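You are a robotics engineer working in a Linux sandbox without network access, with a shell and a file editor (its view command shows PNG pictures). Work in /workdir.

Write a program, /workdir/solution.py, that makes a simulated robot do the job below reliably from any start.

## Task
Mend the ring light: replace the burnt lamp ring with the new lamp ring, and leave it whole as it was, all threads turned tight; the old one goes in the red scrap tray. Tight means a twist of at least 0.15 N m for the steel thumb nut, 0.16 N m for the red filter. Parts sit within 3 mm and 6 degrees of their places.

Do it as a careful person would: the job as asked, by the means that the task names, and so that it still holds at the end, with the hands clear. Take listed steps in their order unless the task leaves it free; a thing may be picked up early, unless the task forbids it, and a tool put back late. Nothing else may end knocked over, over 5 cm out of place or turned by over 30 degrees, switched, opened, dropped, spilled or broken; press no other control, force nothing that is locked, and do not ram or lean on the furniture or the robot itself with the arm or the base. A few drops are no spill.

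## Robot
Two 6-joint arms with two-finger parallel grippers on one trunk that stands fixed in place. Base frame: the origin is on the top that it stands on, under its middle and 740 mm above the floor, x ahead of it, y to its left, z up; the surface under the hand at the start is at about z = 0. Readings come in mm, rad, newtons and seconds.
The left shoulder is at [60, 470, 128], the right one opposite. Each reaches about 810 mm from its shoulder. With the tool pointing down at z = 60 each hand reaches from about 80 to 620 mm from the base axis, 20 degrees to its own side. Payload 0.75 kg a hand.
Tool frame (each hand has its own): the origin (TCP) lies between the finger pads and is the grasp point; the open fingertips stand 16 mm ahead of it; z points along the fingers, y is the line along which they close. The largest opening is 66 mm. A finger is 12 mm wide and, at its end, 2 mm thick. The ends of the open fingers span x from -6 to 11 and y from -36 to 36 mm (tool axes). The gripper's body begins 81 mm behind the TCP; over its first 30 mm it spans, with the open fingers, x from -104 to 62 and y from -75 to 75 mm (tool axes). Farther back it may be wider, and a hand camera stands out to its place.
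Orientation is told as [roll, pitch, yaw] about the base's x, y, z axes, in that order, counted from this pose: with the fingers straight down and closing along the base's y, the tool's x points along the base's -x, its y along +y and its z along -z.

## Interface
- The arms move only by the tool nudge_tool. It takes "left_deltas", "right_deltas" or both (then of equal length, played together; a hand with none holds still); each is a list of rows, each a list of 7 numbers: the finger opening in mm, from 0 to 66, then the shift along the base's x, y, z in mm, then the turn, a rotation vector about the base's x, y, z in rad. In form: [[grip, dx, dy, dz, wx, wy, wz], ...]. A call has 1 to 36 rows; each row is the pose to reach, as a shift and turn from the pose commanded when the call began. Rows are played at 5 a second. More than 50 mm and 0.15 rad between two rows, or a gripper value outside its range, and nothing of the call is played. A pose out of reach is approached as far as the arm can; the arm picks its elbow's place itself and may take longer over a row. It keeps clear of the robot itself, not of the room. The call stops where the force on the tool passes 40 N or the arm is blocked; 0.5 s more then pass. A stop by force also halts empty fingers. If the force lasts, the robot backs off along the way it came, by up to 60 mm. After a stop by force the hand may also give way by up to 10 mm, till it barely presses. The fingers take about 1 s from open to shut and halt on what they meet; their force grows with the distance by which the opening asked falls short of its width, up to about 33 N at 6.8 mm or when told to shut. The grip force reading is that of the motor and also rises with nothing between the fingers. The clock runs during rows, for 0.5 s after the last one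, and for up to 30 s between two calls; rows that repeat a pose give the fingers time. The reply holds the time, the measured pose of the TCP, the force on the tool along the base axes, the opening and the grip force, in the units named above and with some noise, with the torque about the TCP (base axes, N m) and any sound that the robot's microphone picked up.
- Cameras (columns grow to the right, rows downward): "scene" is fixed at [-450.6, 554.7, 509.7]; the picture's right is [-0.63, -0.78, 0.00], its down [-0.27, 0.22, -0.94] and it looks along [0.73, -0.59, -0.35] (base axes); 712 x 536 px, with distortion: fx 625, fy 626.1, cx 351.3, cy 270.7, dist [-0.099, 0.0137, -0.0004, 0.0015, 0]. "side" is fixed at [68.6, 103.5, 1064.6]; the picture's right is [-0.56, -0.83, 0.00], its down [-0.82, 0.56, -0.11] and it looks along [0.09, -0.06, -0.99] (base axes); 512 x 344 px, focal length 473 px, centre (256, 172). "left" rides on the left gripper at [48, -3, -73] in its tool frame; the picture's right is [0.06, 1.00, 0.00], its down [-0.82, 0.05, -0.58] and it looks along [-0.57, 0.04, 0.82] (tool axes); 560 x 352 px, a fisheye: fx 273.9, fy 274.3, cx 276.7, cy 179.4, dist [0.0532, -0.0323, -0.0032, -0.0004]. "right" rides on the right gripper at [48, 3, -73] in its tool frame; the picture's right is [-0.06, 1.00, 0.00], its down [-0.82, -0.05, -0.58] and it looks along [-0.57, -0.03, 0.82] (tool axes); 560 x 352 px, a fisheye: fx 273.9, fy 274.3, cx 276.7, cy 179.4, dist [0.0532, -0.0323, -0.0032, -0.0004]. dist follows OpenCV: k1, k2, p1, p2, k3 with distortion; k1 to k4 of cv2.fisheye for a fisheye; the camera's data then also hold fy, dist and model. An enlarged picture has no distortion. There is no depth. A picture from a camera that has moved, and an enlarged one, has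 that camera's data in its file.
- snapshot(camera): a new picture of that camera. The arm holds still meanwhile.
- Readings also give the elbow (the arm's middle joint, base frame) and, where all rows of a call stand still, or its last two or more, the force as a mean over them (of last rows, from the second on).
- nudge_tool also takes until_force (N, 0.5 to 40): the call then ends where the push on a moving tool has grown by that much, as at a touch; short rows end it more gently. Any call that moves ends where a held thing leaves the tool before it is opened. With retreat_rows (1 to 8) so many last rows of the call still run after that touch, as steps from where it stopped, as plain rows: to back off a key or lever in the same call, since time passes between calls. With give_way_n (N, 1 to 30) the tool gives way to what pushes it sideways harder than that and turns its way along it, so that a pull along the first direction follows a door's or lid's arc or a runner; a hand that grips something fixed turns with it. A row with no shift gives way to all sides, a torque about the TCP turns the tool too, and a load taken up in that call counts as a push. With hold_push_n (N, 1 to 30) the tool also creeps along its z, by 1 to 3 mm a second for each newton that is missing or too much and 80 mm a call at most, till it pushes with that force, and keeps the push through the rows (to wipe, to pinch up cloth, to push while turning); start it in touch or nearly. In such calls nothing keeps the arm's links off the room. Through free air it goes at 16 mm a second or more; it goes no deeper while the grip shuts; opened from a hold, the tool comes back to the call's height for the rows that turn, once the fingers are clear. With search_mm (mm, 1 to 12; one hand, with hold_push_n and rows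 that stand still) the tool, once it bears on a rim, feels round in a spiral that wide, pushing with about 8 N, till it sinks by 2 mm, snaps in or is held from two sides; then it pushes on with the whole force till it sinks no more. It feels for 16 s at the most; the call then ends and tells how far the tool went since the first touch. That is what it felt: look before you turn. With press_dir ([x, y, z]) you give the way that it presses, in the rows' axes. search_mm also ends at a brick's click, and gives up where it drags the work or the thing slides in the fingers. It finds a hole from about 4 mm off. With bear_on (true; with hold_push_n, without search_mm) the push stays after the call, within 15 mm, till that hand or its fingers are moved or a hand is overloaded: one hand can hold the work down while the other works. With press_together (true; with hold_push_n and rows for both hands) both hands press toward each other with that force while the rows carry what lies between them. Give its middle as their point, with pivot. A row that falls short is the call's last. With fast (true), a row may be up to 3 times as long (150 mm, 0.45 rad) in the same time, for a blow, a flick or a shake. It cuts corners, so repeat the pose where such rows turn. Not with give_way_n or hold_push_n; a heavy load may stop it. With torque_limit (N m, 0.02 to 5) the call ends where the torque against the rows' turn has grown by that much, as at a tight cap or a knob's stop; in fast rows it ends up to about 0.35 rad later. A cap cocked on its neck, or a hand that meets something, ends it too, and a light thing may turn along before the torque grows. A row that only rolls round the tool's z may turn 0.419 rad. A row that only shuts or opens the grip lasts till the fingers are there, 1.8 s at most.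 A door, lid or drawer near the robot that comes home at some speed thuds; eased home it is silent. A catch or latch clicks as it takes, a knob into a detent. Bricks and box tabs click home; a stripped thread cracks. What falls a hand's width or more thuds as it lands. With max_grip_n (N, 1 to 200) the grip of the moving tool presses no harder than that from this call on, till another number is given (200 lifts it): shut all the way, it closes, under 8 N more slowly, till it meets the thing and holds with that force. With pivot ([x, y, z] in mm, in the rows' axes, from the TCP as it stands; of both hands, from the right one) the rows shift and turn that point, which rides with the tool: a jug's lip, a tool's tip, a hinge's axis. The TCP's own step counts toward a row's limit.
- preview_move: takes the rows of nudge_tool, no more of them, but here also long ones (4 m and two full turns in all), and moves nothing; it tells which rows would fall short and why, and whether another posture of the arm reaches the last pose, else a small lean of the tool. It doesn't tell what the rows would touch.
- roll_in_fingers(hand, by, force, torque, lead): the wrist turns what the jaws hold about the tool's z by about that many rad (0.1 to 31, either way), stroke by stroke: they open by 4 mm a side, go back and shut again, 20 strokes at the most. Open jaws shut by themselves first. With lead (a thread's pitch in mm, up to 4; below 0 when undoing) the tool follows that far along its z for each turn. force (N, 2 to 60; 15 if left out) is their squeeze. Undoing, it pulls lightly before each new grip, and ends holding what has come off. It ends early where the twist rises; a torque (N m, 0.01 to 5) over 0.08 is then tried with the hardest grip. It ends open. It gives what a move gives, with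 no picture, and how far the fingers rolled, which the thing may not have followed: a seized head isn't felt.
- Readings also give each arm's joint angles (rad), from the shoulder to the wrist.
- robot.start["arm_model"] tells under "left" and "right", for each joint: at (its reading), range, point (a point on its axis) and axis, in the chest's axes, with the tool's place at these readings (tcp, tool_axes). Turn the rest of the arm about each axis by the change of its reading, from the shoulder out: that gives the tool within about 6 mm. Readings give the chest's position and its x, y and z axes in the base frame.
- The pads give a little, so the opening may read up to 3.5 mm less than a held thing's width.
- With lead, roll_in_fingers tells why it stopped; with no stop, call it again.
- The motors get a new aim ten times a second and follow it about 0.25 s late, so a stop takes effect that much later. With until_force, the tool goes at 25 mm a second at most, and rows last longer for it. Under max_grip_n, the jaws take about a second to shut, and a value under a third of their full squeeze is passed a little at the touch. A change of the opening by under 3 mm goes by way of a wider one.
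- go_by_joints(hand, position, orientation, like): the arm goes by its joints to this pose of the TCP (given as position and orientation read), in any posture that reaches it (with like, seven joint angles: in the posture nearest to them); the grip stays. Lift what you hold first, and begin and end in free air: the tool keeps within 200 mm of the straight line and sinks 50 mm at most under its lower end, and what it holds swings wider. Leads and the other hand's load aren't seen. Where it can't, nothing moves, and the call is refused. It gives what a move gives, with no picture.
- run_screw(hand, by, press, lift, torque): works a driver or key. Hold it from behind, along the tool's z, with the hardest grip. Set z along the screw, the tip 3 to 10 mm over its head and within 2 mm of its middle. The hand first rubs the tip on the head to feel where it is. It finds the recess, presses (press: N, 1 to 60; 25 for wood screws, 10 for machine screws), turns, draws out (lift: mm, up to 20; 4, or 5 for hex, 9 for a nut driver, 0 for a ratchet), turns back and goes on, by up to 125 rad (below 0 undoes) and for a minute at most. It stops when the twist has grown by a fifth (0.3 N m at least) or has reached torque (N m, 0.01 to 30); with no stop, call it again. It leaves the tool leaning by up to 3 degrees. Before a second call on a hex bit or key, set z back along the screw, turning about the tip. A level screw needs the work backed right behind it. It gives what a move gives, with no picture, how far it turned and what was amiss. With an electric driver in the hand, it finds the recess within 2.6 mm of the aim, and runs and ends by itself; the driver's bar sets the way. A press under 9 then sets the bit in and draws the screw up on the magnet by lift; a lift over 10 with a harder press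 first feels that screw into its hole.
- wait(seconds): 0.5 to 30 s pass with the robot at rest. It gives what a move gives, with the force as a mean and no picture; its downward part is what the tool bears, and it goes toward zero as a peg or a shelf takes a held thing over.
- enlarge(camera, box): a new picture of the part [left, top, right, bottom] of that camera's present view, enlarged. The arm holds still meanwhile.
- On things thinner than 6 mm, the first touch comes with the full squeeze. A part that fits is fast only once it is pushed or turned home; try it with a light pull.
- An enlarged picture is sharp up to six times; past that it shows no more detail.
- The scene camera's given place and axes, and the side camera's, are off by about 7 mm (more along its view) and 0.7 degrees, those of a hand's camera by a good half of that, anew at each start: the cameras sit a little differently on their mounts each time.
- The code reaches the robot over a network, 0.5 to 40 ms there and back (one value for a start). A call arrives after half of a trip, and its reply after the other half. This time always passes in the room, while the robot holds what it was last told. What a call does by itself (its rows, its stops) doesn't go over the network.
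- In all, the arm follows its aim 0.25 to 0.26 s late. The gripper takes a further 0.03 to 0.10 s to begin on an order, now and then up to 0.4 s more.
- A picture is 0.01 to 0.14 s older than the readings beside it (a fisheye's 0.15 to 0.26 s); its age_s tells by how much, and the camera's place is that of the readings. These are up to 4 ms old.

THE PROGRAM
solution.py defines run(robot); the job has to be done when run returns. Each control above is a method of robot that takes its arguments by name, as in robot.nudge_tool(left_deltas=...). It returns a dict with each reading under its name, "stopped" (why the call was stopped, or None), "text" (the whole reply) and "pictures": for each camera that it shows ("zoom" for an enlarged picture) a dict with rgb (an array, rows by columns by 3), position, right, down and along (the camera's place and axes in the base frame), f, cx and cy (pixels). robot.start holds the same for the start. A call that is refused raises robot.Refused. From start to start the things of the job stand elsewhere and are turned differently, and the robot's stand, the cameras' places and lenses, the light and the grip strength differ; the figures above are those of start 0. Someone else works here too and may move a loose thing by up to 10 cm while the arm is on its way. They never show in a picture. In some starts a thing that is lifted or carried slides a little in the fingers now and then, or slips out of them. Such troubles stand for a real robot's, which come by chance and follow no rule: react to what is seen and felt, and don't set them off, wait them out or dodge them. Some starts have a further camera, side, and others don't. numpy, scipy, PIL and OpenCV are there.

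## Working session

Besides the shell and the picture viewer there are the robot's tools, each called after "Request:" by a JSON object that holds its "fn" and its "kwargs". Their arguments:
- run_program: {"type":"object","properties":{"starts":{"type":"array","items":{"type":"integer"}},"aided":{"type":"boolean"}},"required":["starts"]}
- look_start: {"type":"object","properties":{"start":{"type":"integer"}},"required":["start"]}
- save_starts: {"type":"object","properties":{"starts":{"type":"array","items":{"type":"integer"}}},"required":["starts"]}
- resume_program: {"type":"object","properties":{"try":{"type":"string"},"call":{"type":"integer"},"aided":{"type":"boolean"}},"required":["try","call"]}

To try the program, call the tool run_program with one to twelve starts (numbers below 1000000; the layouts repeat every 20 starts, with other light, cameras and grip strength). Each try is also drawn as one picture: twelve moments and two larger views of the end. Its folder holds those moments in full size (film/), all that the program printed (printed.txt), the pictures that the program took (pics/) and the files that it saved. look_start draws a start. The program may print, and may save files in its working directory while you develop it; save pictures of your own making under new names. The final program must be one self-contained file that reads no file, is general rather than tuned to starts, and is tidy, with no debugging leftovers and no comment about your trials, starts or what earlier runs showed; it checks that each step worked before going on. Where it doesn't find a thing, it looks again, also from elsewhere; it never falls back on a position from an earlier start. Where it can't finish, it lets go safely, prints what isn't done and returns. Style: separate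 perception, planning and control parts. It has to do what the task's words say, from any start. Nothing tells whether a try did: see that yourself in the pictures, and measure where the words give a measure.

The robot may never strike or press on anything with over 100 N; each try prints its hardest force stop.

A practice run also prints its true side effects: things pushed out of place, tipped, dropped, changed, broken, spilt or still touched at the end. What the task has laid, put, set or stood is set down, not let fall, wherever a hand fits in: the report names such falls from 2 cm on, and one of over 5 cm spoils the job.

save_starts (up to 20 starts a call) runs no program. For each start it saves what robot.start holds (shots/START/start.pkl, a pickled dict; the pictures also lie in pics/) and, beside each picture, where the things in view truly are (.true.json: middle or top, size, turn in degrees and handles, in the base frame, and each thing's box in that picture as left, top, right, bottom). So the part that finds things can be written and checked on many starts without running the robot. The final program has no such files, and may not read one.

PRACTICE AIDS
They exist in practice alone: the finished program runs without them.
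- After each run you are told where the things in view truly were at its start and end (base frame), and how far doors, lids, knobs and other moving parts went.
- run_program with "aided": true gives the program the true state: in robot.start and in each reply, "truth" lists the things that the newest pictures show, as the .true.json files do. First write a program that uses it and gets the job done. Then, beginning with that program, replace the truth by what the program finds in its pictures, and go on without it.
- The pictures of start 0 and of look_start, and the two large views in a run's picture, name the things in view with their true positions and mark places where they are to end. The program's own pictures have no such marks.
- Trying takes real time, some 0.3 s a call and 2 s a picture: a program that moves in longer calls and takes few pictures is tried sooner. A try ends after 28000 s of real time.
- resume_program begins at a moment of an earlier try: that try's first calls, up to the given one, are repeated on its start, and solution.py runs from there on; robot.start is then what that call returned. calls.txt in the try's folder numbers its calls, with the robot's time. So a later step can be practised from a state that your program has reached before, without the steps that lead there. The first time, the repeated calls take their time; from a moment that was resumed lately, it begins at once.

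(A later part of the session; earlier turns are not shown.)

```bash
cd /workdir; cat src/f_job.py | head -520
```

```text
# ======================================================================================
# Control: the job
# ======================================================================================

class Bench:
    """What is where: the light, the parts on it, and the things that lie loose."""

    def __init__(self):
        self.parts = list_parts()
        self.mounted = list(self.parts)
        self.new_ring = replace(self.parts[0], name="new lamp ring", colour="green")
        self.tray = Thing("scrap tray", "tray", "red", 100, 28)
        self.light, self.mast, self.table = None, np.eye(4), Table()

    def loose(self):
        return [thing for thing in (*self.parts, self.new_ring, self.tray) if thing.place is not None]

    def seat(self, part):
        return self.light @ shift(*part.seat)

    def room(self, without=None):
        solids = [(solid, self.mast) for solid in MAST]
        solids += [(solid, self.light) for solid in light_solids(self.mounted)]
        absent = []
        for thing in self.loose():
            (absent if thing is without else solids).append((thing.solids()[0], thing.place))
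        hollows = [(block(*TRAY_INSIDE, 0, 0), self.tray.place)] if self.tray.place is not None else []
        return Room(self.table.heights(solids, hollows, absent))

    def in_tray(self, p):
        return self.tray.place is not None and (abs(apply(inv(self.tray.place), p)[:2]) < TRAY_INSIDE).all()

    def level(self, p):
        """The height of what a thing that lies at p rests on."""
        on_plate = (abs(apply(inv(self.light), p)[:2]) < PLATE[:2]).all()
        return PLATE[2] if on_plate else TRAY_FLOOR * self.in_tray(p)

    def could_be(self, thing, p):
        """Whether a thing seen at p lies on the table near the light, and is not part of a known thing."""
        parts = [other for other in self.loose() if other is not thing and self.tray not in (thing, other)]
        alone = all(apart(other.place, shift(*p)) > 0.4 * (thing.width + other.width) for other in parts)
        return alone and apart(self.light, shift(*p)) < 430 and self.table.lies_open(p, thing.width)


class Looking:
    """Moves the hands about, and keeps the bench and the hands' calibration up to date."""

    def __init__(self, robot):
        self.hands = [Hand(robot, "left"), Hand(robot, "right")]
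        self.bench = Bench()

    def other(self, hand):
        return self.hands[hand is self.hands[0]]

    def nearest(self, p):
        return max(self.hands, key=lambda hand: hand.spare_reach(p))

    def rest(self, hand):
        goal = pointing_down((270, math.copysign(440, hand.shoulder[1]), 260), 0)
        if apart(goal, hand.tool) > 60:
            hand.move(*plan_route(hand, goal))

    def travel(self, hand, goal, within=3.0):
        """Takes a hand over everything to a pose, with the other hand out of the way."""
        self.rest(self.other(hand))
        hand.move(*plan_route(hand, goal))
        if not hand.settle(goal, within, tries=3) and np.linalg.norm(hand.miss(goal)[0]) > within + 8:
            hand.fix_aim()
            raise Trouble(f"the {hand.side} hand does not get to {goal[:3, 3].round()}")

    def survey(self):
        """Finds the light, calibrates both hands on it, and finds the new ring and the tray."""
        bench = self.bench
        for hand in self.hands:
            hand.fix_aim()
        self.seek_light()
        for hand in self.hands:
            self.calibrate(hand)
            for T in survey_poses(hand)[:3]:
                self.travel(hand, T, 15)
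                self.overlook(hand, [thing for thing in (bench.tray, bench.new_ring) if thing.place is None
                                     or apart(thing.place, hand.camera) < 150])
        bench.mast = shift(*np.mean([hand.calibration.x[12:14] for hand in self.hands], axis=0), 0)
        for thing in (bench.tray, bench.new_ring):
            if thing.place is None:
                self.search(thing)

    def seek_light(self):
        for hand in self.hands:
            for T in survey_poses(hand):
                self.travel(hand, T, 15)
                view = hand.picture(close=False)
                fit = find_light(view, self.bench.parts)
                if fit:
                    seen = view.camera @ fit.T
                    self.bench.light = standing(apply(seen, UP * 60) * [1, 1, 0], wrap(yaw_of(seen), math.pi))
                    hand.calibration.add_sighting(view.joints, fit, self.bench.light)
                    return
        raise Trouble("the ring light was not found")

    def calibrate(self, hand):
        for k, T in enumerate(sighting_poses(hand, self.bench.light[:3, 3], (230, 195, 180))):
            self.travel(hand, T, 8)
            if k == 0:
                self.overlook(hand, [], chart=False)
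                view = hand.picture()
                hand.calibration.add_fingers(fit_edges(
                    view, finger_edges(hand.width), inv(hand.calibration.mount), spread(0.4, 4), scales=FAR))
            self.sight_light(hand, spread(4, 12) if k == 0 else spread(1.5, 5), tries=24 if k == 0 else 6)

    def overlook(self, hand, wanted, chart=True):
        """Takes a wide picture, charts the table in it, and notes where wanted things lie."""
        view = hand.picture(close=False)
        if chart:
            self.bench.table.update(view, self.bench.light)
        for thing in wanted:
            found = self.find(hand, view, thing)
            thing.place = thing.place if found is None else found

    def find(self, hand, view, thing):
        """The place of a loose thing that a view shows, or None."""
        def wanted(p):
            return self.bench.could_be(thing, p) and self.nearest(p).spare_reach(p) > 0

        if thing is self.bench.tray:
            return find_tray(view, thing, wanted)
        if thing.kind == "nut" and thing.askew:
            return self.find_nut(hand, view, thing, wanted)
        found = find_loose(view, thing, 0.0, wanted)
        if found is not None and self.bench.in_tray(found[:3, 3]):
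            return find_loose(view, thing, TRAY_FLOOR, wanted)
        return found

    def find_nut(self, hand, view, nut, wanted):
        """Looks closely for a nut that lies any way up: at its place, or at each small thing in view."""
        if nut.place is None:
            spots = [p for p in propose_lumps(view, nut.width / 2) if wanted(p)][:12]
            nut.belief = 0.0
        else:
            spots = [nut.place[:3, 3]]
        looks = [fit_ways(hand.picture(about=p + UP * NUT_MIDDLE), p) for p in spots]
        for evidence, places in sorted(looks, key=lambda look: -look[0].max()):
            belief = 0.7 * nut.belief + evidence
            way = np.where(evidence > 33, belief, 0).argmax()
            if evidence[way] > 33 and wanted(places[way][:3, 3]):
                nut.belief, nut.tilt = belief, NUT_WAYS[way][0]
                return at_height(places[way], self.bench.level(places[way][:3, 3]))
        return None

    def sight_light(self, hand, sigma=spread(0.5, 3), tries=0):
        """Looks at the light, and corrects by it where the hand is and how it holds its load."""
        view = hand.picture()
        if hand.load:
            self.check_grip(hand, view)
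        solids, expected = light_solids(self.bench.mounted), inv(view.camera) @ self.bench.light
        fit = fit_edges(view, solids, expected, sigma, view.blockers, pivot=Calibration.PIVOT)
        if tries or fit.score < 0.5:
            fit = search_edges(view, solids, expected, np.maximum(sigma, spread(1, 4)), view.blockers,
                               Calibration.PIVOT, tries or 8)
        if fit.score < 0.42:
            raise Trouble("the light does not look as it should")
        hand.calibration.add_sighting(view.joints, fit, self.bench.light)
        view.camera = hand.camera
        return view

    def check_grip(self, hand, view):
        """Measures how the load sits in the fingers."""
        part, mount = hand.load, hand.calibration.mount
        if not hand.holds(part):
            raise Trouble(f"the {part.name} is not in the fingers")
        if part.askew:
            return
        fit = find_held(view, part, inv(mount) @ hand.grip)
        if fit is None:
            part.askew = True
            raise Trouble(f"the {part.name} sits askew in the fingers")
        hand.grip = mount @ fit.T
        view.blockers = view.fingers + screens(part.solids(), fit.T)

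    def sight_part(self, hand, part, lifts):
        """Looks for a part on the light, near these lifts. Returns its lift, or None."""
        others = [other for other in self.bench.mounted if other is not part]
        view = self.sight_light(hand)
        return find_on_light(view, part, inv(view.camera) @ self.bench.light, others, lifts)

    def sight_loose(self, hand, part):
        """Looks for a loose part under the fingers, and elsewhere if it is not there."""
        found = self.find(hand, hand.picture(), part)
        if found is None:
            self.search(part)
        else:
            part.place = found
        return found is not None

    def look_round(self, thing):
        """Looks from several sides at where a thing seems to lie. Its place is dropped if it does not."""
        place, thing.place = thing.place, None
        hand = self.nearest(place[:3, 3])
        poses = plan_looks(hand, self.bench.room(), place[:3, 3], 200)
        thing.place, seen = place, 0
        for T in poses:
            with suppress(Trouble):
                self.travel(hand, T, 15)
                view = hand.picture(close=False)
                self.bench.table.update(view, self.bench.light)
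                found = self.find(hand, view, thing)
                if found is not None and apart(found, thing.place) < 25:
                    thing.place, seen = found, seen + 1
        if seen <= (len(poses) // 2 if thing.kind == "nut" else 0):
            thing.place = None

    def search(self, thing):
        """Looks for a thing: round where it was last known, then over the whole table."""
        thing.lost_at = last = thing.lost_at if thing.place is None else thing.place[:3, 3]
        thing.place, thing.askew = None, True
        first = self.hands[0] if last is None else self.nearest(last)
        poses = [] if last is None else [(first, T) for T in plan_looks(first, self.bench.room(), last, 250)]
        poses += [(hand, T) for hand in (first, self.other(first)) for T in survey_poses(hand)]
        for hand, T in poses:
            with suppress(Trouble):
                self.travel(hand, T, 15)
                self.overlook(hand, [thing])
            if thing.place is not None:
                self.look_round(thing)
            if thing.place is not None:
                return
        raise Trouble(f"the {thing.name} was not found")


class Job(Looking):
    """Takes the light apart and puts it together again."""

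    SNUG = 0.13         # N m: a thread has met its seat
    TIGHT = 0.2         # N m: what the threads need, and the wrist's own friction

    def hand_at_light(self, part):
        return self.nearest(self.bench.seat(part)[:3, 3])

    def cross_yaw(self, hand):
        """The yaw at which the fingers close across the light, clear of its posts."""
        yaws = yaw_of(self.bench.light) + np.array([-1, 1]) * math.pi / 2
        return yaws[abs(hand.last_joint(self.bench.light[:3, 3] + UP * 140, yaws)).argmin()]

    def stroke(self, hand, part):
        """The yaw at which a clockwise stroke on a threaded part begins, and the stroke's length."""
        if part.kind == "filter":
            return self.cross_yaw(hand) + 0.8, 1.6
        middle = hand.last_joint(self.bench.seat(part)[:3, 3] + UP * 25, 0.0) * hand.arm.clockwise[5]
        return middle + 2.65, 5.3

    def on_seat(self, part, yaw, lift):
        """The pose of a part on or above its seat, turned for a tool with this yaw."""
        return standing(self.bench.seat(part)[:3, 3] + UP * lift, yaw + math.pi / 2)

    # ---- loose parts

    def grip(self, hand, part, grip):
        hand.jaws(0)
        if not hand.holds(part):
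            hand.jaws(part.width + GAP)
            raise Trouble(f"the fingers missed the {part.name}")
        hand.load, hand.grip = part, grip

    def let_go(self, hand, opening):
        hand.jaws(opening)
        hand.load = None

    def pick_up(self, hand, part):
        """Looks at a loose part and lifts it. Returns the grasp, or None if it lies elsewhere."""
        liked = self.cross_yaw(hand)
        for height, within, stray in ((HOVER, 4, 20), (TIP + part.height + 9, 1.5, 5)):
            grasp = plan_grasp(hand, self.bench.room(part), part, part.place, liked)
            if grasp is None:
                return None
            self.travel(hand, at_height(grasp.tool, height), within)
            if height == HOVER:
                hand.jaws(part.width + GAP)
            axis = part.axis
            if not self.sight_loose(hand, part) or apart(part.place, grasp.place) > stray:
                return None
            if axis @ part.axis < 0.9:
                return None
            liked = yaw_of(grasp.tool)
        skew = 0.0 if part.round else wrap(yaw_of(part.place) - yaw_of(grasp.place), math.pi)
        grasp.place = standing(part.place[:3, 3], yaw_of(grasp.place) + skew)
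        hand.settle(grasp.tool, 1.2, pace=6, tries=3)
        self.grip(hand, part, grasp.grip)
        part.place, part.askew, part.belief = None, part.tilt > 0, 0.0
        if part.tilt:
            hand.grip = part.tip_up(hand.grip)
        hand.rise(hand.position[2] + 35)
        self.check_grip(hand, hand.picture())
        return grasp

    def fetch(self, hand, part):
        """Gets a loose part well into a hand.

        If only the other hand gets at it, or only a leaning one, it is first moved to a better place.
        """
        for _ in range(10):
            holder = next((h for h in self.hands if h.load is part), None)
            if holder is hand and hand.holds_well():
                return
            if holder:
                self.park(holder, {holder if part.tilt else hand, holder})
            if part.place is None:
                self.search(part)
            room = self.bench.room(part)
            able = [h for h in (hand, self.other(hand)) if plan_grasp(h, room, part, part.place, 0)]
            if not able:
                self.look_round(part)
                raise Trouble(f"no hand can get at the {part.name}")
            grasp = self.pick_up(able[0], part)
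            if grasp and not part.tilt and tilt_of(grasp.grip) < 0.15 and not able[0].holds_well():
                self.lower_to(able[0], grasp.place)
        raise Trouble(f"the {part.name} could not be picked up")

    def lower_to(self, hand, place):
        """Lowers the load until it stands at a place. False if it meets something on the way."""
        part = hand.load
        self.check_grip(hand, hand.picture())
        goal = place @ inv(hand.grip)
        hand.move(shift(0, 0, 20) @ goal, pace=15)
        if not hand.touch_down(goal):
            hand.rise(HOVER)
            return False
        stands = hand.tool @ hand.grip
        part.place = standing(np.r_[stands[:2, 3], place[2, 3]], yaw_of(stands))
        self.let_go(hand, part.width + 11)
        hand.rise(HOVER)
        self.sight_loose(hand, part)
        return True

    def park(self, hand, users):
        """Sets the load down on a free place where the users can take it up again."""
        part, liked, taken = hand.load, self.cross_yaw(hand), []
        others = [h for h in self.hands if h not in users]
        for _ in range(5):
            place = plan_parking(users, others, self.bench.room(), part, self.bench.light, liked, taken)
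            taken.append(place[:3, 3])
            grasp = plan_grasp(hand, self.bench.room(), part, place, liked, [hand.grip])
            self.travel(hand, hand.drawn_in(at_height(grasp.tool @ shift(-48, 0, 0), TRAVEL)), 12)
            self.overlook(hand, [])
            room = self.bench.room()
            grasp = plan_grasp(hand, room, part, place, yaw_of(grasp.tool), [hand.grip])
            if grasp and room.distance(place[:3, 3]) > part.width / 2 + 8:
                self.travel(hand, at_height(grasp.tool, HOVER), 4)
                if self.lower_to(hand, grasp.place):
                    return
        raise Trouble(f"the {part.name} could not be set down")

    def scrap(self, part):
        """Sets a part down in the tray."""
        tray = self.bench.tray
        for _ in range(6):
            if part.place is not None and self.bench.in_tray(part.place[:3, 3]):
                return
            if tray.place is None:
                self.empty_hands(self.hands)
                self.search(tray)
            above = tray.place[:3, 3] + UP * 90
            hand = next((h for h in self.hands if h.load and h.spare_reach(above) > 8), None)
            if hand is None:
                self.empty_hands(self.hands)
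                hand = self.nearest(above)
                self.fetch(hand, part)
            before = tray.place
            grasp = plan_grasp(hand, self.bench.room(), part, before @ shift(0, 0, TRAY_FLOOR),
                               self.cross_yaw(hand), [hand.grip])
            if grasp is None:
                raise Trouble("there is no room for the hand in the tray")
            self.travel(hand, shift(0, 0, 75) @ grasp.tool, 4)
            found = self.find(hand, hand.picture(close=False), tray)
            if found is None:
                self.empty_hands(self.hands)
                self.search(tray)
                continue
            tray.place = found
            if apart(found, before) + 50 * abs(wrap(yaw_of(found) - yaw_of(before), math.pi)) < 7:
                self.lower_to(hand, standing(found[:3, 3] + UP * TRAY_FLOOR, yaw_of(grasp.place)))
        raise Trouble(f"the {part.name} could not be set into the tray")

    def empty_hands(self, users=None):
        for hand in self.hands:
            if hand.load:
                self.park(hand, users or [hand])

    # ---- the light

    def round_part(self, part, yaw, spinning=False):
        """The tool's pose round a part on the light, with the fingertips well above the next part."""
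        lift = max(part.lift, 2.0) if part.threaded else part.lift + 1.4
        return self.on_seat(part, yaw, lift) @ inv(part.grasp(spinning))

    def surround(self, hand, part, yaw, spinning=False):
        """Centres the open fingers round a part that sits on the light."""
        goal = self.round_part(part, yaw, spinning)
        if np.linalg.norm(hand.miss(goal)[0][:2]) < 8:
            hand.settle(goal, 0.9, pace=5, tries=6)
        way = hand.miss(goal)[0]
        if np.linalg.norm(way) > 5 or way[2] > (4 if part.threaded else 2):
            raise Trouble(f"the fingers do not get round the {part.name}")

    def approach(self, hand, part, yaw):
        """Brings the open fingers down round a part that sits on the light."""
        goal = self.round_part(part, yaw)
        self.travel(hand, shift(0, 0, max(part.height + 12, 160 - goal[2, 3])) @ goal, 2)
        hand.jaws(part.width + GAP)
        self.sight_light(hand)
        hand.settle(shift(0, 0, part.height - part.hold + 3) @ goal, 0.9, pace=12, tries=3)
        self.sight_light(hand)
        self.surround(hand, part, yaw)

    def off_pads(self, hand, part):
        """How far the axis of a part on the light lies from the middle of the finger pads."""
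        return apart(hand.tool @ part.grasp(), self.bench.seat(part))

    def spin(self, hand, part, angle, **pushes):
        """Grips a threaded part and turns it clockwise. Returns the twist that is felt at the end."""
        part.lift = np.clip(part.lift - LEAD * angle, 0, part.thread)
        hand.roll(angle, 0, **pushes)
        if not hand.holds(part) or self.off_pads(hand, part) > 8:
            raise Trouble(f"the fingers are off the {part.name}")
        return hand.twist_felt()

    def wind_back(self, hand, part, angle):
        """Opens the fingers and turns them round a threaded part, clear of the clamp and the barrel."""
        hand.jaws(part.width + GAP)
        if apart(hand.tool, self.bench.seat(part)) > 3:
            self.surround(hand, part, yaw_of(hand.tool), spinning=True)
        hand.roll(angle, hand.opening, push=min(0, hand.position[2] - TIP - BARREL_TOP - 1))

    def unscrew(self, hand, part):
        """Loosens a part and turns it off its thread. Near the thread's end it goes by short steps."""
        first, sweep = self.stroke(hand, part)
        self.approach(hand, part, first - sweep)
        loose = False
        for _ in range(18):
            turned, stroke = 0.0, sweep if loose else 0.7
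            while turned < stroke - 0.25:
                angle = min(max((part.thread - part.lift) / LEAD + 0.6, 0.8), stroke - turned)
                height, turned = hand.position[2], turned + angle
                loose = self.spin(hand, part, -angle, last_push=-5) > -self.SNUG or loose
                if hand.pulls_free(height):
                    hand.load, hand.grip = part, part.grasp(spinning=True)
                    return
            self.wind_back(hand, part, turned)
            self.surround(hand, part, first - sweep, spinning=loose)
        raise Trouble(f"the {part.name} does not come off")

    def take_off(self, part):
        """Takes the topmost part off the light, and keeps it in the hand."""
        hand = self.hand_at_light(part)
        if part.threaded:
            self.unscrew(hand, part)
        else:
            self.approach(hand, part, self.cross_yaw(hand))
            self.grip(hand, part, part.grasp())
        self.bench.mounted.remove(part)
        part.lift = part.thread
        clear = STUD_TOP + 8 - (hand.tool @ hand.grip)[2, 3]
        hand.move(shift(0, 0, clear) @ hand.tool, pace=6, learn=False)
        self.sight_light(hand)
        return hand

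    def lead_in(self, hand, part, yaw):
        """Leads the held part over the barrel or the studs, by a few millimetres.

        If it bears on their ends again and again, it is tried a little to each side.
        """
        def goal(above, aside=(0, 0)):
            return shift(*aside, 0) @ self.on_seat(part, yaw, part.entry + above) @ inv(hand.grip)

        self.travel(hand, goal(11), 2)
        for aside in ((0, 0), (0, 0), *circle((0, 0), 1.3, 4)[0]):
            self.sight_light(hand)
            for _ in range(4):
                hand.settle(goal(3.5, aside), 0.6, pace=6, tries=4)
                self.sight_light(hand)
                if np.linalg.norm(hand.miss(goal(3.5, aside))[0][:2]) < 0.9:
                    break
            hand.move(goal(-8, aside), pace=2.5, learn=False)
            self.sight_light(hand)
            held = hand.tool @ hand.grip
            if held[2, 3] < part.seat[2] + part.entry - 3.5 and tilt_of(held) < 0.12:
                return
            hand.rise(hand.position[2] + 16)
            if not hand.holds_well():
                break
        raise Trouble(f"the {part.name} does not go on")

    def set_on(self, hand, part, yaw):
        """Lowers the held part onto its seat, or onto the start of its thread, and lets go."""
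        self.lead_in(hand, part, yaw)
        if not part.threaded and not hand.touch_down(self.on_seat(part, yaw, 0) @ inv(hand.grip)):
            raise Trouble(f"the {part.name} sticks")
        self.let_go(hand, part.width + GAP)
        part.lift = part.thread
        self.bench.mounted.append(part)

    def screw_down(self, hand, part):
        """Runs a part down its thread and tightens it. Near the seat it goes by short steps.

        False if it finds no seat, or gets tight too soon.
        """
        first, sweep = self.stroke(hand, part)
        for _ in range(int((part.lift / LEAD + 12) / sweep) + 3):
            self.surround(hand, part, first, spinning=True)
            turned, snug = 0.0, False
            while turned < sweep - 0.25 and not snug:
                angle = min(max((part.lift - 0.25) / LEAD, 0.3), sweep - turned)
                twist = self.spin(hand, part, angle, push=1.5, last_push=1.5 * (part.lift > 1))
                turned, snug = turned + angle, twist > (self.SNUG if part.lift < 0.25 else self.TIGHT)
            self.wind_back(hand, part, -turned)
            if snug and self.tighten(hand, part, first):
                return part.lift < 0.5
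        return False

    def tighten(self, hand, part, yaw):
        """Turns a part on in short bouts, as hard as the fingers can. False if it runs freely."""
```

```bash
cd /workdir; sed -n 520,640p src/f_job.py; cat src/e_hand.py
```

```text
        """Turns a part on in short bouts, as hard as the fingers can. False if it runs freely."""
        firm = 0
        for bout in range(6):
            self.surround(hand, part, yaw - 0.17 * bout)
            twists = []
            while len(twists) < 2 or len(twists) < 6 and self.off_pads(hand, part) < 4:
                twists.append(self.spin(hand, part, 0.1))
            hand.jaws(part.width + GAP)
            twist = np.mean(sorted(twists)[-2:])
            firm += twist > self.TIGHT
            if firm == 2 or twist < 0.1:
                break
        return firm == 2

    # ---- the steps of the job

    def dismantle(self, part):
        if part in self.bench.mounted:
            self.take_off(part)
        self.empty_hands()

    def discard(self, part):
        if part in self.bench.mounted:
            self.take_off(part)
        self.scrap(part)

    def put_on(self, part):
        hand = self.hand_at_light(part)
        yaw = self.stroke(hand, part)[0] if part.threaded else self.cross_yaw(hand)
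        if part in self.bench.mounted:
            self.approach(hand, part, yaw)
        else:
            self.fetch(hand, part)
            self.set_on(hand, part, yaw)
        fast = not part.threaded or self.screw_down(hand, part)
        hand.rise(hand.position[2] + 22)
        lift = self.sight_part(hand, part, [part.lift])
        if lift is None:
            part.lost_at = hand.position
            raise Trouble(f"the {part.name} is not seen on the light")
        part.lift = lift
        if not fast or lift > (1 + part.thread / 3 if part.threaded else 3.5):
            self.take_off(part)
            raise Trouble(f"the {part.name} did not go home")
        part.lift = 0.0

    # ---- the whole job

    def clear_hands(self):
        """Lifts the hands straight up, with what they still hold."""
        for hand in self.hands:
            if hand.load and not hand.holds(hand.load):
                hand.load.lost_at, hand.load = hand.position, None
            if not hand.load and hand.opening == 0:
                hand.jaws(hand.width + GAP)
            if hand.position[2] < TRAVEL - 15:
                hand.rise(min(TRAVEL, hand.ceiling(hand.tool)))

    def locate(self, part):
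        """Looks for a part that was lost sight of: on top of the light, and then on the table."""
        bench, hand = self.bench, self.hand_at_light(part)
        bench.mounted = [other for other in bench.mounted if other is not part]
        part.askew, part.tilt = False, 0.0
        above = at_height(pointing_down(bench.seat(part)[:3, 3], self.cross_yaw(hand)), TRAVEL)
        self.travel(hand, hand.drawn_in(above), 4)
        hand.jaws(WIDEST)
        lift = self.sight_part(hand, part, np.arange(0, part.entry + 3, 3.0))
        if lift is None:
            self.search(part)
            return
        bench.mounted.append(part)
        if not part.threaded:
            part.lift = lift if lift > 3 else 0.0

    def attempt(self, step, *parts):
        """Does a step, and takes it up again from what is found if something goes amiss."""
        for tries in range(6):
            try:
                if tries:
                    self.clear_hands()
                    for part in parts:
                        if part.place is None and all(hand.load is not part for hand in self.hands):
                            self.locate(part)
                return step(*parts)
            except Exception as trouble:    # a fit that breaks down is a trouble like any other
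                print(f"Amiss: {trouble}.")
        raise Trouble("this step failed again and again")

    def withdraw(self):
        """Sets down what is still held, and takes both hands away."""
        self.clear_hands()
        self.empty_hands()
        for hand in self.hands:
            self.rest(hand)

    def steps(self):
        burnt, *kept = self.bench.parts
        return ([("find the light, the new ring and the tray", self.survey)]
                + [(f"take off the {part.name}", self.dismantle, part) for part in reversed(kept)]
                + [(f"put the {burnt.name} in the tray", self.discard, burnt)]
                + [(f"put on the {part.name}", self.put_on, part) for part in (self.bench.new_ring, *kept)])

    def mend(self):
        """Does the steps in their order, and returns those that are not done."""
        steps = self.steps()
        with suppress(Trouble):
            while steps:
                self.attempt(*steps[0][1:])
                steps.pop(0)
        with suppress(Trouble):
            self.attempt(self.withdraw)
        return [step[0] for step in steps]


def run(robot):
    left = Job(robot).mend()
    print(f"Not done: {'; '.join(left)}." if left else "The ring light is mended.")
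# ======================================================================================
# Control: one hand
# ======================================================================================

class Hand:
    """Moves one hand to true poses, allowing for its joints' sag, friction and play.

    The robot takes rows as steps from the pose that it was last told, so that pose is kept
    here as the aim. It lies off the reading by the sag, and ahead of it by the stiction.
    """

    STICTION = np.radians([0.18, 0.2, 0.46, 0.19, 0.22, 0.11])  # a joint trails its aim by this
    PLAY = np.radians([0.1, 0.05, 0.05, 0.14, 0.06, 0.07])      # a link trails its motor by this
    SLIGHT = np.radians([0.02, 0.05, 0.05, 0.06, 0.06, 0.1])    # not worth a move
    LOADING = np.radians([0, 0.0014, 0, 0, 0, 0])   # more stiction for each mm of the arm's lever
    CLOSE_UP = [137, 0, 417, 280]

    def __init__(self, robot, side):
        self.robot, self.side = robot, side
        self.arm = Kinematics(robot.start, side)
        self.motors, self.slack, self.sag = None, np.zeros(6), np.zeros(6)
        self.opening, self.load, self.grip, self.table = WIDEST, None, None, None
        self.read(robot.start)
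        self.lens = View(robot.start["pictures"][side])
        mount = inv(self.reading) @ self.lens.camera
        self.calibration, self.aim = Calibration(self.arm, mount), self.reading

    def call(self, control, **arguments):
        try:
            return getattr(self.robot, control)(**arguments)
        except self.robot.Refused as refusal:
            raise Trouble(f"the robot refused: {refusal}") from None

    def read(self, reply):
        def get(name):
            return np.array(reply[f"{self.side}_{name}"], float)

        R = Rotation.from_euler("xyz", get("orientation")).as_matrix() @ DOWN
        self.reading = pose(R, get("position"))
        motors = self.arm.inverse(self.reading, get("joint angles")[Kinematics.JOINTS])
        if self.motors is not None:
            self.slack = np.clip(self.slack - (motors - self.motors), -self.PLAY, self.PLAY)
        self.motors, self.stopped = motors, reply.get("stopped")
        self.width, self.force, self.moment = float(get("width")), get("contact_force"), get("moment")

    @property
    def joints(self):
        return self.motors + self.slack

    @property
    def tool(self):
        return self.calibration.tool(self.joints)

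    @property
    def position(self):
        return self.tool[:3, 3]

    @property
    def camera(self):
        return self.tool @ self.calibration.mount

    @property
    def shoulder(self):
        return self.arm.shoulder + self.calibration.x[12:]

    def spare_reach(self, p):
        """How much farther the arm could stretch with the tool pointing down at p."""
        return self.arm.span - np.linalg.norm(p + UP * self.arm.hand_length - self.shoulder, axis=-1)

    def stretch(self, T):
        """The way from the shoulder to the wrist, with the tool at T."""
        return apply(T, (0, 0, -self.arm.hand_length)) - self.shoulder

    def attains(self, T):
        """Whether a pose is within reach, not too near the shoulder, and off the joints' stops."""
        if self.ceiling(T) < T[2, 3] or np.linalg.norm(self.stretch(T)[:2]) < 150:
            return False
        q, (low, high) = self.joints_for(T), self.arm.limits.T
        return q[4] > 0.3 and abs(q[5]) < 2.8 and ((low + 0.03 < q) & (q < high - 0.03)).all()

    def ceiling(self, T):
        """The greatest height that the tool reaches straight above T."""
        x, y, z = self.stretch(T)
        return T[2, 3] - z + math.sqrt(max((self.arm.span - 4) ** 2 - x * x - y * y, 0))

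    def drawn_in(self, T, spare=4):
        """The pose at the height of T that is nearest to it and within reach."""
        x, y, z = self.stretch(T)
        excess = max(0, 1 - math.sqrt((self.arm.span - spare) ** 2 - z * z) / math.hypot(x, y))
        return shift(-x * excess, -y * excess, 0) @ T

    def holds(self, part):
        return self.opening == 0 and abs(self.width - part.width) < 4

    def holds_well(self):
        """Whether the load still sits deep and straight between the fingers."""
        x = gap(self.load.grasp(), self.grip, UP * self.load.hold)
        bite = self.load.height - self.load.hold + x[5]
        return not self.load.askew and bite > 2.5 and np.linalg.norm(x[:2]) < 0.15 and abs(x[4]) < 7

    def last_joint(self, p, yaws):
        """The last joint's angle with the tool pointing down at p, for each yaw."""
        return wrap(self.joints_for(pointing_down(p, 0))[5] - self.arm.clockwise[5] * np.asarray(yaws))

    def box_about(self, p):
        """The part of the camera's view that shows about 120 mm round a place."""
        Q, size = apply(inv(self.camera), [p]), np.array(self.lens.rgb.shape[1::-1])
        half = int(np.clip(60 * self.lens.focal[0] / np.linalg.norm(Q), 47, 150))
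        corner = np.clip(self.lens.project(Q)[0] - half, 0, size - 2 * half).astype(int)
        return np.r_[corner, corner + 2 * half].tolist()

    def picture(self, close=True, about=None):
        """A picture from the hand's camera: enlarged about the fingertips or a place, or its whole view."""
        if close:
            box = self.CLOSE_UP if about is None else self.box_about(about)
            view = View(self.call("enlarge", camera=self.side, box=box)["pictures"]["zoom"])
        else:
            view = View(self.call("snapshot", camera=self.side)["pictures"][self.side])
        if self.table is None and not close:
            self.table = table_colour(view)
        view.camera, view.table, view.joints = self.camera, self.table, self.joints
        view.fingers = [planes @ self.calibration.mount for planes in finger_hulls(self.width)]
        view.blockers = list(view.fingers)
        if self.load:
            view.blockers += screens(self.load.solids(), inv(self.calibration.mount) @ self.grip)
        return view

    def fix_aim(self):
        """Makes the aim known, by sending the hand to where it is."""
        aim = self.reading
        angles = Rotation.from_matrix(aim[:3, :3] @ DOWN).as_euler("xyz")
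        self.read(self.call("go_by_joints", hand=self.side, position=aim[:3, 3].tolist(),
                            orientation=angles.tolist()))
        self.aim = aim

    def stiction(self, q):
        return self.STICTION + self.LOADING * self.arm.lever(q)

    def aim_for(self, q):
        """The aim that holds the motors at q. The shoulder sags the more, the more it is loaded."""
        return self.arm.forward(q + self.sag - 2 * self.LOADING * (self.arm.lever(q) - 200))

    def play(self, steps):
        """Leads the aim through (motor angles, opening) steps, in as many calls as they need."""
        goals = [(self.aim_for(q), opening) for q, opening in steps]
        while goals:
            rows, T = [], self.aim
            while goals and len(rows) < 36:
                x, opening = gap(T, goals[0][0]), goals[0][1]
                only_rolls = np.linalg.norm(x[:2]) < 0.001 and np.linalg.norm(x[3:]) < 0.5
                swing = np.linalg.norm(x[:3]) / (0.41 if only_rolls else 0.145)
                count = math.ceil(max(1, swing, np.linalg.norm(x[3:]) / 48))
                T = T @ twist(x / count) if count > 1 else goals.pop(0)[0]
                rows.append(np.r_[opening, (T - self.aim)[:3, 3], turn_vector((T @ inv(self.aim))[:3, :3])])
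            reply = self.call("nudge_tool", **{f"{self.side}_deltas": np.array(rows).tolist()})
            self.read(reply)
            self.aim, self.opening = T, opening
            if "out of reach" in reply["text"]:
                self.aim = self.aim_for(self.motors)
            if self.stopped:
                self.aim = self.reading
                raise Trouble(self.stopped)

    def drive(self, path, learn=True):
        """Leads the links through closely spaced joint angles, and leaves the joints relaxed."""
        steps, links, ways = [], self.joints, np.zeros(6)
        for following in path:
            moving = abs(following - links) * math.sqrt(len(path)) > self.SLIGHT
            ways = np.where(moving, np.sign(following - links), ways)
            links = following
            motors = np.where(ways != 0, links + ways * self.PLAY, self.motors)
            steps.append((motors + ways * self.stiction(motors), self.opening))
        self.play(steps + [steps[-1], (motors, self.opening)])
        if learn:
            self.sag += 0.4 * np.clip(motors - self.motors, -0.02, 0.02)

    def joints_for(self, goal):
        """The joint angles at a true pose, with the last joint within half a turn of its middle."""
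        near = self.joints - self.arm.clockwise * wrap(yaw_of(goal) - yaw_of(self.tool))
        q = self.calibration.joints(goal, near)
        return np.r_[q[:5], wrap(q[5])]

    def move(self, *goals, pace=30.0, learn=True):
        """Straight moves through true poses, at most pace mm a row."""
        start, first, path = self.tool, self.joints, []
        for goal in goals:
            last, way = self.joints_for(goal), goal[:3, 3] - start[:3, 3]
            if np.linalg.norm(way) < 1 and abs(last - first).max() < 0.02 and goal is not goals[-1]:
                continue
            spin = wrap(yaw_of(goal) - yaw_of(start))
            lean = turn_vector((turn(UP * spin) @ start[:3, :3]).T @ goal[:3, :3])
            count = math.ceil(max(1, np.linalg.norm(way) / pace, abs(last - first).max() / 0.12))
            q = first
            for t in np.arange(1, count + 1) / count:
                R = turn(UP * spin * t) @ start[:3, :3] @ turn(lean * t)
                q = self.calibration.joints(pose(R, start[:3, 3] + way * t), q)
                path.append(np.r_[q[:5], first[5] + (last[5] - first[5]) * t])
            start, first = goal, last
        self.drive(path, learn)

    def joint_step(self, way, spin=(0, 0, 0), free=(0, 1, 3, 4, 5)):
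        """The change of the free joints that shifts the fingertips, and turns them as far as it can."""
        T, axes, points = self.arm.chain(self.joints + self.calibration.x[:6])
        J = np.r_[axes.T * 30, np.cross(axes, apply(T, (0, 0, TIP)) - points).T]
        change = np.zeros(6)
        change[list(free)] = np.linalg.lstsq(J[:, free], np.r_[np.multiply(spin, 30), way], rcond=None)[0]
        return change

    def miss(self, goal):
        """The shift of the fingertips and the turn that are missing to a true pose."""
        tool = self.tool
        return apply(goal, (0, 0, TIP)) - apply(tool, (0, 0, TIP)), turn_vector(goal[:3, :3] @ tool[:3, :3].T)

    def settle(self, goal, within=0.6, pace=30.0, tries=5):
        """Moves to a true pose. The last bit is left to the joints that stick the least."""
        for _ in range(tries):
            way, spin = self.miss(goal)
            high = abs(way[2]) > within + 1
            if np.linalg.norm(way[:2]) < within and not high and np.linalg.norm(spin) < 0.012 * (within + 1):
                return True
            if np.linalg.norm(way) > 4 or np.linalg.norm(spin) > 0.012 * (within + 1):
                self.move(goal, pace=pace)
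            else:
                self.drive([self.joints + self.joint_step(way * [1, 1, high], spin)])
        return False

    def touch_down(self, goal):
        """Lowers the load, the last bit step by step, until it bears. False if that is above the goal."""
        self.move(shift(0, 0, 5) @ goal, pace=5, learn=False)
        for height in range(3, -12, -2):
            if self.force[2] > 4.5 or self.miss(goal)[0][2] > 1.5:
                break
            self.move(shift(0, 0, height) @ goal, learn=False)
        return self.miss(goal)[0][2] > (-12 if self.load.askew else -5.5)

    def jaws(self, opening):
        self.play([(self.motors, min(opening, WIDEST))] * 2)

    def strain(self, push):
        """The motor angles that press down (above 0) or pull up by so many mm past the stiction."""
        change = self.joint_step((0, 0, -push), free=range(6))
        ways = np.sign(change) * (abs(change) > self.SLIGHT)
        return self.motors + change + ways * self.stiction(self.motors)

    def roll(self, angle, opening, push=0.0, last_push=0.0):
        """Sets the jaws, then turns the hand clockwise about its own axis while it presses or pulls."""
        count = math.ceil(abs(angle) / 0.4)
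        during, after = self.strain(push), self.strain(last_push)
        steps = [(self.motors, self.opening), (self.motors, opening)] if opening != self.opening else []
        steps += [(during, opening)] * (push != 0 and opening != self.opening)
        steps += [(during + self.arm.clockwise * angle * (i + 1) / count, opening) for i in range(count)]
        self.play(steps + [(after + self.arm.clockwise * angle, opening)] * 2)

    def pulls_free(self, height):
        """Goes on pulling at what is gripped. True if it follows, well above where the hand was."""
        for _ in range(4):
            if self.force[2] < -10 or self.position[2] > height + 7:
                break
            self.play([(self.strain(-5), 0)] * 3)
        return self.position[2] > height + 7

    def rise(self, height):
        self.move(at_height(self.tool, height), pace=12, learn=False)

    def twist_felt(self):
        """The torque with which the work resists a clockwise turn."""
        return -float(self.moment @ self.reading[:3, 2])
```

```bash
cd /workdir; cat src/bb_parts.py; cat dev/t58.py; cat dev/lib.py; cat dev/ed.py; cat dev/full.py; cat dev/e10.py
```

```text
@lru_cache(maxsize=None)
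def gripper_points(opening):
    """Points that fill the gripper, in sheets at rising heights above the fingertips."""
    inner = opening / 2
    sheets = [(h - 8, -2.5 - 0.36 * h, 9 + 0.27 * h, inner, inner + min(2 + 0.43 * h, 30))
              for h in range(8, 100, 8)]
    sheets += [(h, 30, 64, 0, 30) for h in (84, 98, 112)]
    sheets += [(h, *box) for h in (95, 111) for box in ((-37, 37, 0, 77), (-104, -30, 0, 50))]
    sheets += [(h, -104, 80, 0, 77) for h in (128, 150)] + [(h, -50, 50, 0, 50) for h in (185, 220, 255)]
    return np.array([(x, side * y, TIP - h) for h, x0, x1, y0, y1 in sheets for side in (1, -1)
                     for x in np.linspace(x0, x1, 2 + int((x1 - x0) / 8))
                     for y in np.linspace(y0, y1, 2 + int((y1 - y0) / 8))])


# The robot's own mast, in the base frame.
MAST = [Round(56, 0, 62), Round(37, 0, 104), Round(26, 0, 150, (-7, 0)), Round(30, 0, 500, (-28, 0))]

# The ring light, with its origin on the table under the barrel and its posts along y.
POST_Y = 43.0
BARREL_TOP = 126.0
STUD_TOP = 130.0
LEAD = 1.0 / (2 * math.pi)      # the threads' advance for each radian
PLATE = (44.3, 59.4, 8.0)       # the base plate's half widths and its height
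FRAME = [block(*PLATE[:2], 0, PLATE[2]), block(22.1, 22.1, 7, 57, weight=0.5, foot=False),
         block(19.7, 35.6, 7, 34.6, weight=0.5, foot=False), lozenge(57, 62),
         Round(12.3, 62, 124.3, weight=0.7, foot=False)]
FRAME += [Round(5.9, 62, 109, (0, y), foot=False) for y in (-POST_Y, POST_Y)]
FRAME += [Round(2.9, 109, 128, (0, y), foot=False) for y in (-POST_Y, POST_Y)]
FRAME += [Round(4.15, 7, 8.5, (x, y), foot=False) for x in (-33.1, 33.1) for y in (-48.1, 48.1)]

# The scrap tray, with its long sides along y.
TRAY_INSIDE = (45.0, 55.0)
TRAY_FLOOR = 4.0

# A thumb nut: the height of its head's middle, and the ways (tilt, yaw) in which it can lie still.
NUT_MIDDLE = 10.3
NUT_WAYS = [(0.0, 0.0), (math.pi, 0.0)]
NUT_WAYS += [(tilt, k * math.pi / 12) for tilt in (math.pi / 4, math.pi / 2) for k in range(24)]


def tipped(tilt):
    """The pose of a nut that is tipped about x and touches the table, with its head over the origin."""
    height = max(radius * math.sin(tilt) + (NUT_MIDDLE - z) * math.cos(tilt)
                 for radius, z in ((7.3, 0), (11.5, 4.6), (11.5, 15), (10.9, 15.8)))
    return pose(turn([tilt, 0, 0]), UP * height) @ shift(0, 0, -NUT_MIDDLE)


def tipped_solids(tilt):
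    """A nut as it looks from close by, with its hub and its ridges."""
    return [Moved(solid, tipped(tilt)) for solid in
            (Knurled(11.3, 4.6, 15.6, bore=4, weight=0.7), Round(7.3, 0, 4.6, bore=4))]


@dataclass(eq=False)
class Thing:
    """A part of the light, or the tray. Its origin is the middle of its underside."""

    name: str
    kind: str               # "ring", "clamp", "nut", "filter" or "tray"
    colour: str
    width: float            # along its x, between the faces that the fingers hold
    height: float
    hold: float = 0.0       # the height of the fingertips above its underside when it is held
    seat: tuple = None      # its place in the light's frame
    bore: float = 0.0       # the radius of the hole in its top
    thread: float = 0.0     # the lift at which its thread begins
    lift: float = 0.0       # how far above its seat it sits while it is on the light
    place: np.ndarray = None    # its pose while it lies loose
    lost_at: np.ndarray = None  # where it was last known to be, while its place is not known
    askew: bool = False         # whether it may lie, or sit in the fingers, any way up
    tilt: float = 0.0           # how far a nut lies tipped over; its place stays upright beneath it
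    belief: np.ndarray = 0.0    # the evidence so far for each way that a nut can lie

    @property
    def threaded(self):
        return self.thread > 0

    @property
    def round(self):
        """Whether it looks the same from all sides."""
        return self.kind in ("ring", "nut", "filter") and math.sin(self.tilt) < 0.3

    @property
    def axis(self):
        """The way that its top faces while it lies loose."""
        return (self.place @ tipped(self.tilt))[:3, 2]

    @property
    def entry(self):
        """The lift at which it comes free of the barrel or the studs."""
        return (STUD_TOP if self.kind in ("clamp", "nut") else BARREL_TOP) - self.seat[2]

    def solids(self, x=0.0, y=0.0, z=0.0, foot=True, clamp_weight=1.0):
        top = z + self.height
        if self.kind == "clamp":
            bores = [(0, 0, self.bore), (0, POST_Y, 4.4), (0, -POST_Y, 4.4)]
            return [lozenge(z, top, bores=bores, weight=clamp_weight)]
        if self.kind == "tray":
            return [block(*np.add(TRAY_INSIDE, 4.5), z, top)]
        if self.kind == "nut":
            return [Round(11.5, z + 5.2, top - 0.8, (x, y), weight=0.5),
                    Round(10.9, top - 0.8, top, (x, y), self.bore, foot=False)]
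        return [Round(self.width / 2, z, top, (x, y), self.bore, foot=foot)]

    def grasp(self, spinning=False, lean=0.0):
        """Its pose in the frame of a tool that holds it mid-pad, or on its axis to spin it.

        A leaning tool has its camera's side raised, away from what stands close by.
        """
        fingertips = pose(turn([0, -lean, 0]), (0.7 if spinning or lean else 2.8, 0, TIP))
        return fingertips @ pose(DOWN @ turn(UP * math.pi / 2), (0, 0, self.hold))

    def grasps(self):
        """The ways to hold it as it lies, from the best one on."""
        if not self.tilt:
            return [self.grasp(lean=lean) for lean in (0.0, 0.26, 0.4, 0.52)]
        height = max(apply(tipped(self.tilt), UP * NUT_MIDDLE)[2], 9)
        return [pose(turn([0, -lean, 0]), (3, 0, TIP - 5))
                @ pose(DOWN @ turn(UP * side * math.pi / 2), (0, 0, height))
                for side in (1, -1) for lean in (0.6, 0.3, 0.0)[::side]]

    def tip_up(self, grip):
        """Turns a tipped nut toward upright, by leaning the tool that holds it over to its camera's side.

        Returns the grip that sets it down so.
        """
        held = grip @ tipped(self.tilt)
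        if grip[0, 1] > 0:
            self.tilt = max(self.tilt - tilt_of(grip) - 0.78, 0.05)
        return held @ inv(tipped(self.tilt))


def list_parts():
    """The light's parts from the bottom up."""
    return [Thing("burnt lamp ring", "ring", "brown", 51.4, 12, 4, (0, 0, 62), 13.4),
            Thing("reflector ring", "ring", "gold", 51.4, 12, 3.5, (0, 0, 76), 15.3),
            Thing("diffuser ring", "ring", "white", 51.4, 10, 3, (0, 0, 88), 13.4),
            Thing("polariser ring", "ring", "blue", 51.4, 10, 3, (0, 0, 98), 13.4),
            Thing("lamp clamp", "clamp", "black", 52, 8, 2.5, (0, 0, 109), 13.8),
            Thing("left thumb nut", "nut", "steel", 22.8, 15.8, 3, (0, POST_Y, 117), 4.0, 6.1),
            Thing("right thumb nut", "nut", "steel", 22.8, 15.8, 3, (0, -POST_Y, 117), 4.0, 6.1),
            Thing("red filter", "filter", "red", 34.7, 14.1, 3, (0, 0, 117), 0.0, 2.0)]


def light_solids(mounted):
    """The light with these parts on it. The clamp has play on the studs, so its edges tell little."""
    return FRAME + [solid for part in mounted for solid in
                    part.solids(*(part.seat + UP * part.lift), foot=False, clamp_weight=0.15)]


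exec(open('/workdir/dev/lib.py').read())
j=lastck('030_start5'); b=j.bench; nut=b.parts[5]
import re
m=re.findall(r'find left thumb nut \[([^\]]*)\]/(-?\d+) tilt ([\d.]+)',open('runs/030_start5/log.txt').read())[-1]
nut.place=standing(np.array(m[0].split(),float),np.radians(float(m[1]))); nut.tilt=math.pi/2; room=b.room(nut)
for h in j.hands:
    for g in nut.grasps():
        T=nut.place@inv(g); print(h.side,'yaw %.0f lean %.2f'%(np.degrees(yaw_of(T)),tilt_of(g)),'clear %.1f'%room.clearance(T,37),h.attains(T),h.attains(at_height(T,TRAVEL if tilt_of(g)>.15 else HOVER)),h.joints_for(T))
cv2.imwrite('v/a.png',np.hstack([mapim(room),cv2.imread('runs/030_start5/map.png')]))
import pickle,sys,os
os.chdir('/workdir')
for f in sorted(os.listdir('src')):
    if f.endswith('.py'): exec(open('src/'+f).read())
np.set_printoptions(precision=2,suppress=True,linewidth=170)
def mkview(l):
    v=View(dict(rgb=l['rgb'],f=l['f'][0],fy=l['f'][1],cx=l['c'][0],cy=l['c'][1],right=[1,0,0],down=[0,1,0],along=[0,0,1],position=[0,0,0],model=l.get('model'),dist=l.get('dist')))
    v.fingers=[p@l['M'] for p in finger_hulls(l['width'])]; return v
def draw(view,solids,T,blockers=(),im=None,col=(0,255,0),k=1):
    if im is None: im=cv2.resize(view.rgb[...,::-1],None,fx=k,fy=k)
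    P=visible_edges(view,solids,T,blockers,1.5)[0]
    for u in view.project(apply(T,P)): cv2.circle(im,tuple(np.round((u+.5)*k-.5).astype(int)),0 if k==1 else 1,col,-1)
    return im
def grid(ims,cols,path='v/a.png',k=1):
    h=max(i.shape[0] for i in ims); w=max(i.shape[1] for i in ims); R=-(-len(ims)//cols); o=np.zeros((R*h,cols*w,3),np.uint8)
    for n,i in enumerate(ims): o[n//cols*h:n//cols*h+i.shape[0],n%cols*w:n%cols*w+i.shape[1]]=i
    cv2.imwrite(path,cv2.resize(o,None,fx=k,fy=k,interpolation=cv2.INTER_AREA))
sys.path.insert(0,'/workdir/dev'); import pics
def logview(l):
    l['rgb']=pics.rgb(l); v=mkview(l); v.camera=l['cam']; v.table=l['table']; v.blockers=list(v.fingers)
    if l['load']: v.blockers+=screens(ALL[l['load']].solids(),inv(l['M'])@l['grip'])
    return v
ALL={p.name:p for p in list_parts()}; ALL['new lamp ring']=replace(ALL['burnt lamp ring'],name='new lamp ring',colour='green')
def restore(path):
    class U(pickle.Unpickler):
        def persistent_load(s,n): return None if n=='robot' else globals()[n]
    return U(open(path,'rb')).load()
def lastck(run):
    import glob; return restore(max(glob.glob(f'runs/{run}/ck_*.pkl'),key=lambda f:int(f.split('_')[-1][:-4])))
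def mapim(room): H=room.heights; return cv2.resize(np.uint8(np.clip((H>0)*60+H*1.3,0,255))[::-1,::-1],None,fx=2,fy=2)[...,None].repeat(3,2)
def sub(f,a,b):
    s=open(f).read(); assert s.count(a)==1,(f,a,s.count(a)); open(f,'w').write(s.replace(a,b))
def between(f,a,b,new):
    s=open(f).read(); i=s.index(a); j=s.index(b,i) if b else len(s); open(f,'w').write(s[:i]+new+s[j:])
H='src/e_hand.py'; J='src/f_job.py'; P='src/dd_plan.py'; B='src/bb_parts.py'; F='src/d_find.py'; V='src/c_vision.py'; D='dev/dbg.py'; G='src/a_geometry.py'; S='src/b_shapes.py'
def run(robot): debug(_run,robot)
def main(robot):
    j=Job(robot); b=j.bench; j.attempt(j.survey); dice=np.random.default_rng(int(abs(robot.start['left_position'][0]*10+robot.start['right_position'][1])))
    nut=b.parts[5+dice.integers(2)]; j.attempt(j.dismantle,nut); hand=j.hand_at_light(nut); todo=[0]
    def step(part):
        j.fetch(hand,part)
        if todo[0]:
            todo[0]=0; room=b.room()
            while True:
                a=dice.uniform(0,6.3); p=b.light[:3,3]+heading(a)*dice.uniform(90,190)
                if room.distance(p)>25 and hand.spare_reach(p+UP*170)>30 and np.linalg.norm(p)>170 and hand.attains(pointing_down(p+UP*170,j.cross_yaw(hand))): break
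            T=pointing_down(p+UP*170,j.cross_yaw(hand))@pose(turn([dice.uniform(-.25,.25),dice.uniform(-.25,.25),0])); j.travel(hand,T,10)
            hand.jaws(40); hand.jaws(0); hand.call('wait',seconds=2); say('DROPPED at',p); print('dropped',CALLS[0]); j.check_grip(hand,hand.picture())
        j.park(hand,{hand}); say('STATE',nut.tilt,truth('steel thumb nut')); print('recovered',CALLS[0],[t for t in truth('steel thumb nut') if t[0][2]<30])
    for k in range(4): todo[0]=1; j.attempt(step,nut)
def run(robot): debug(main,robot)
```

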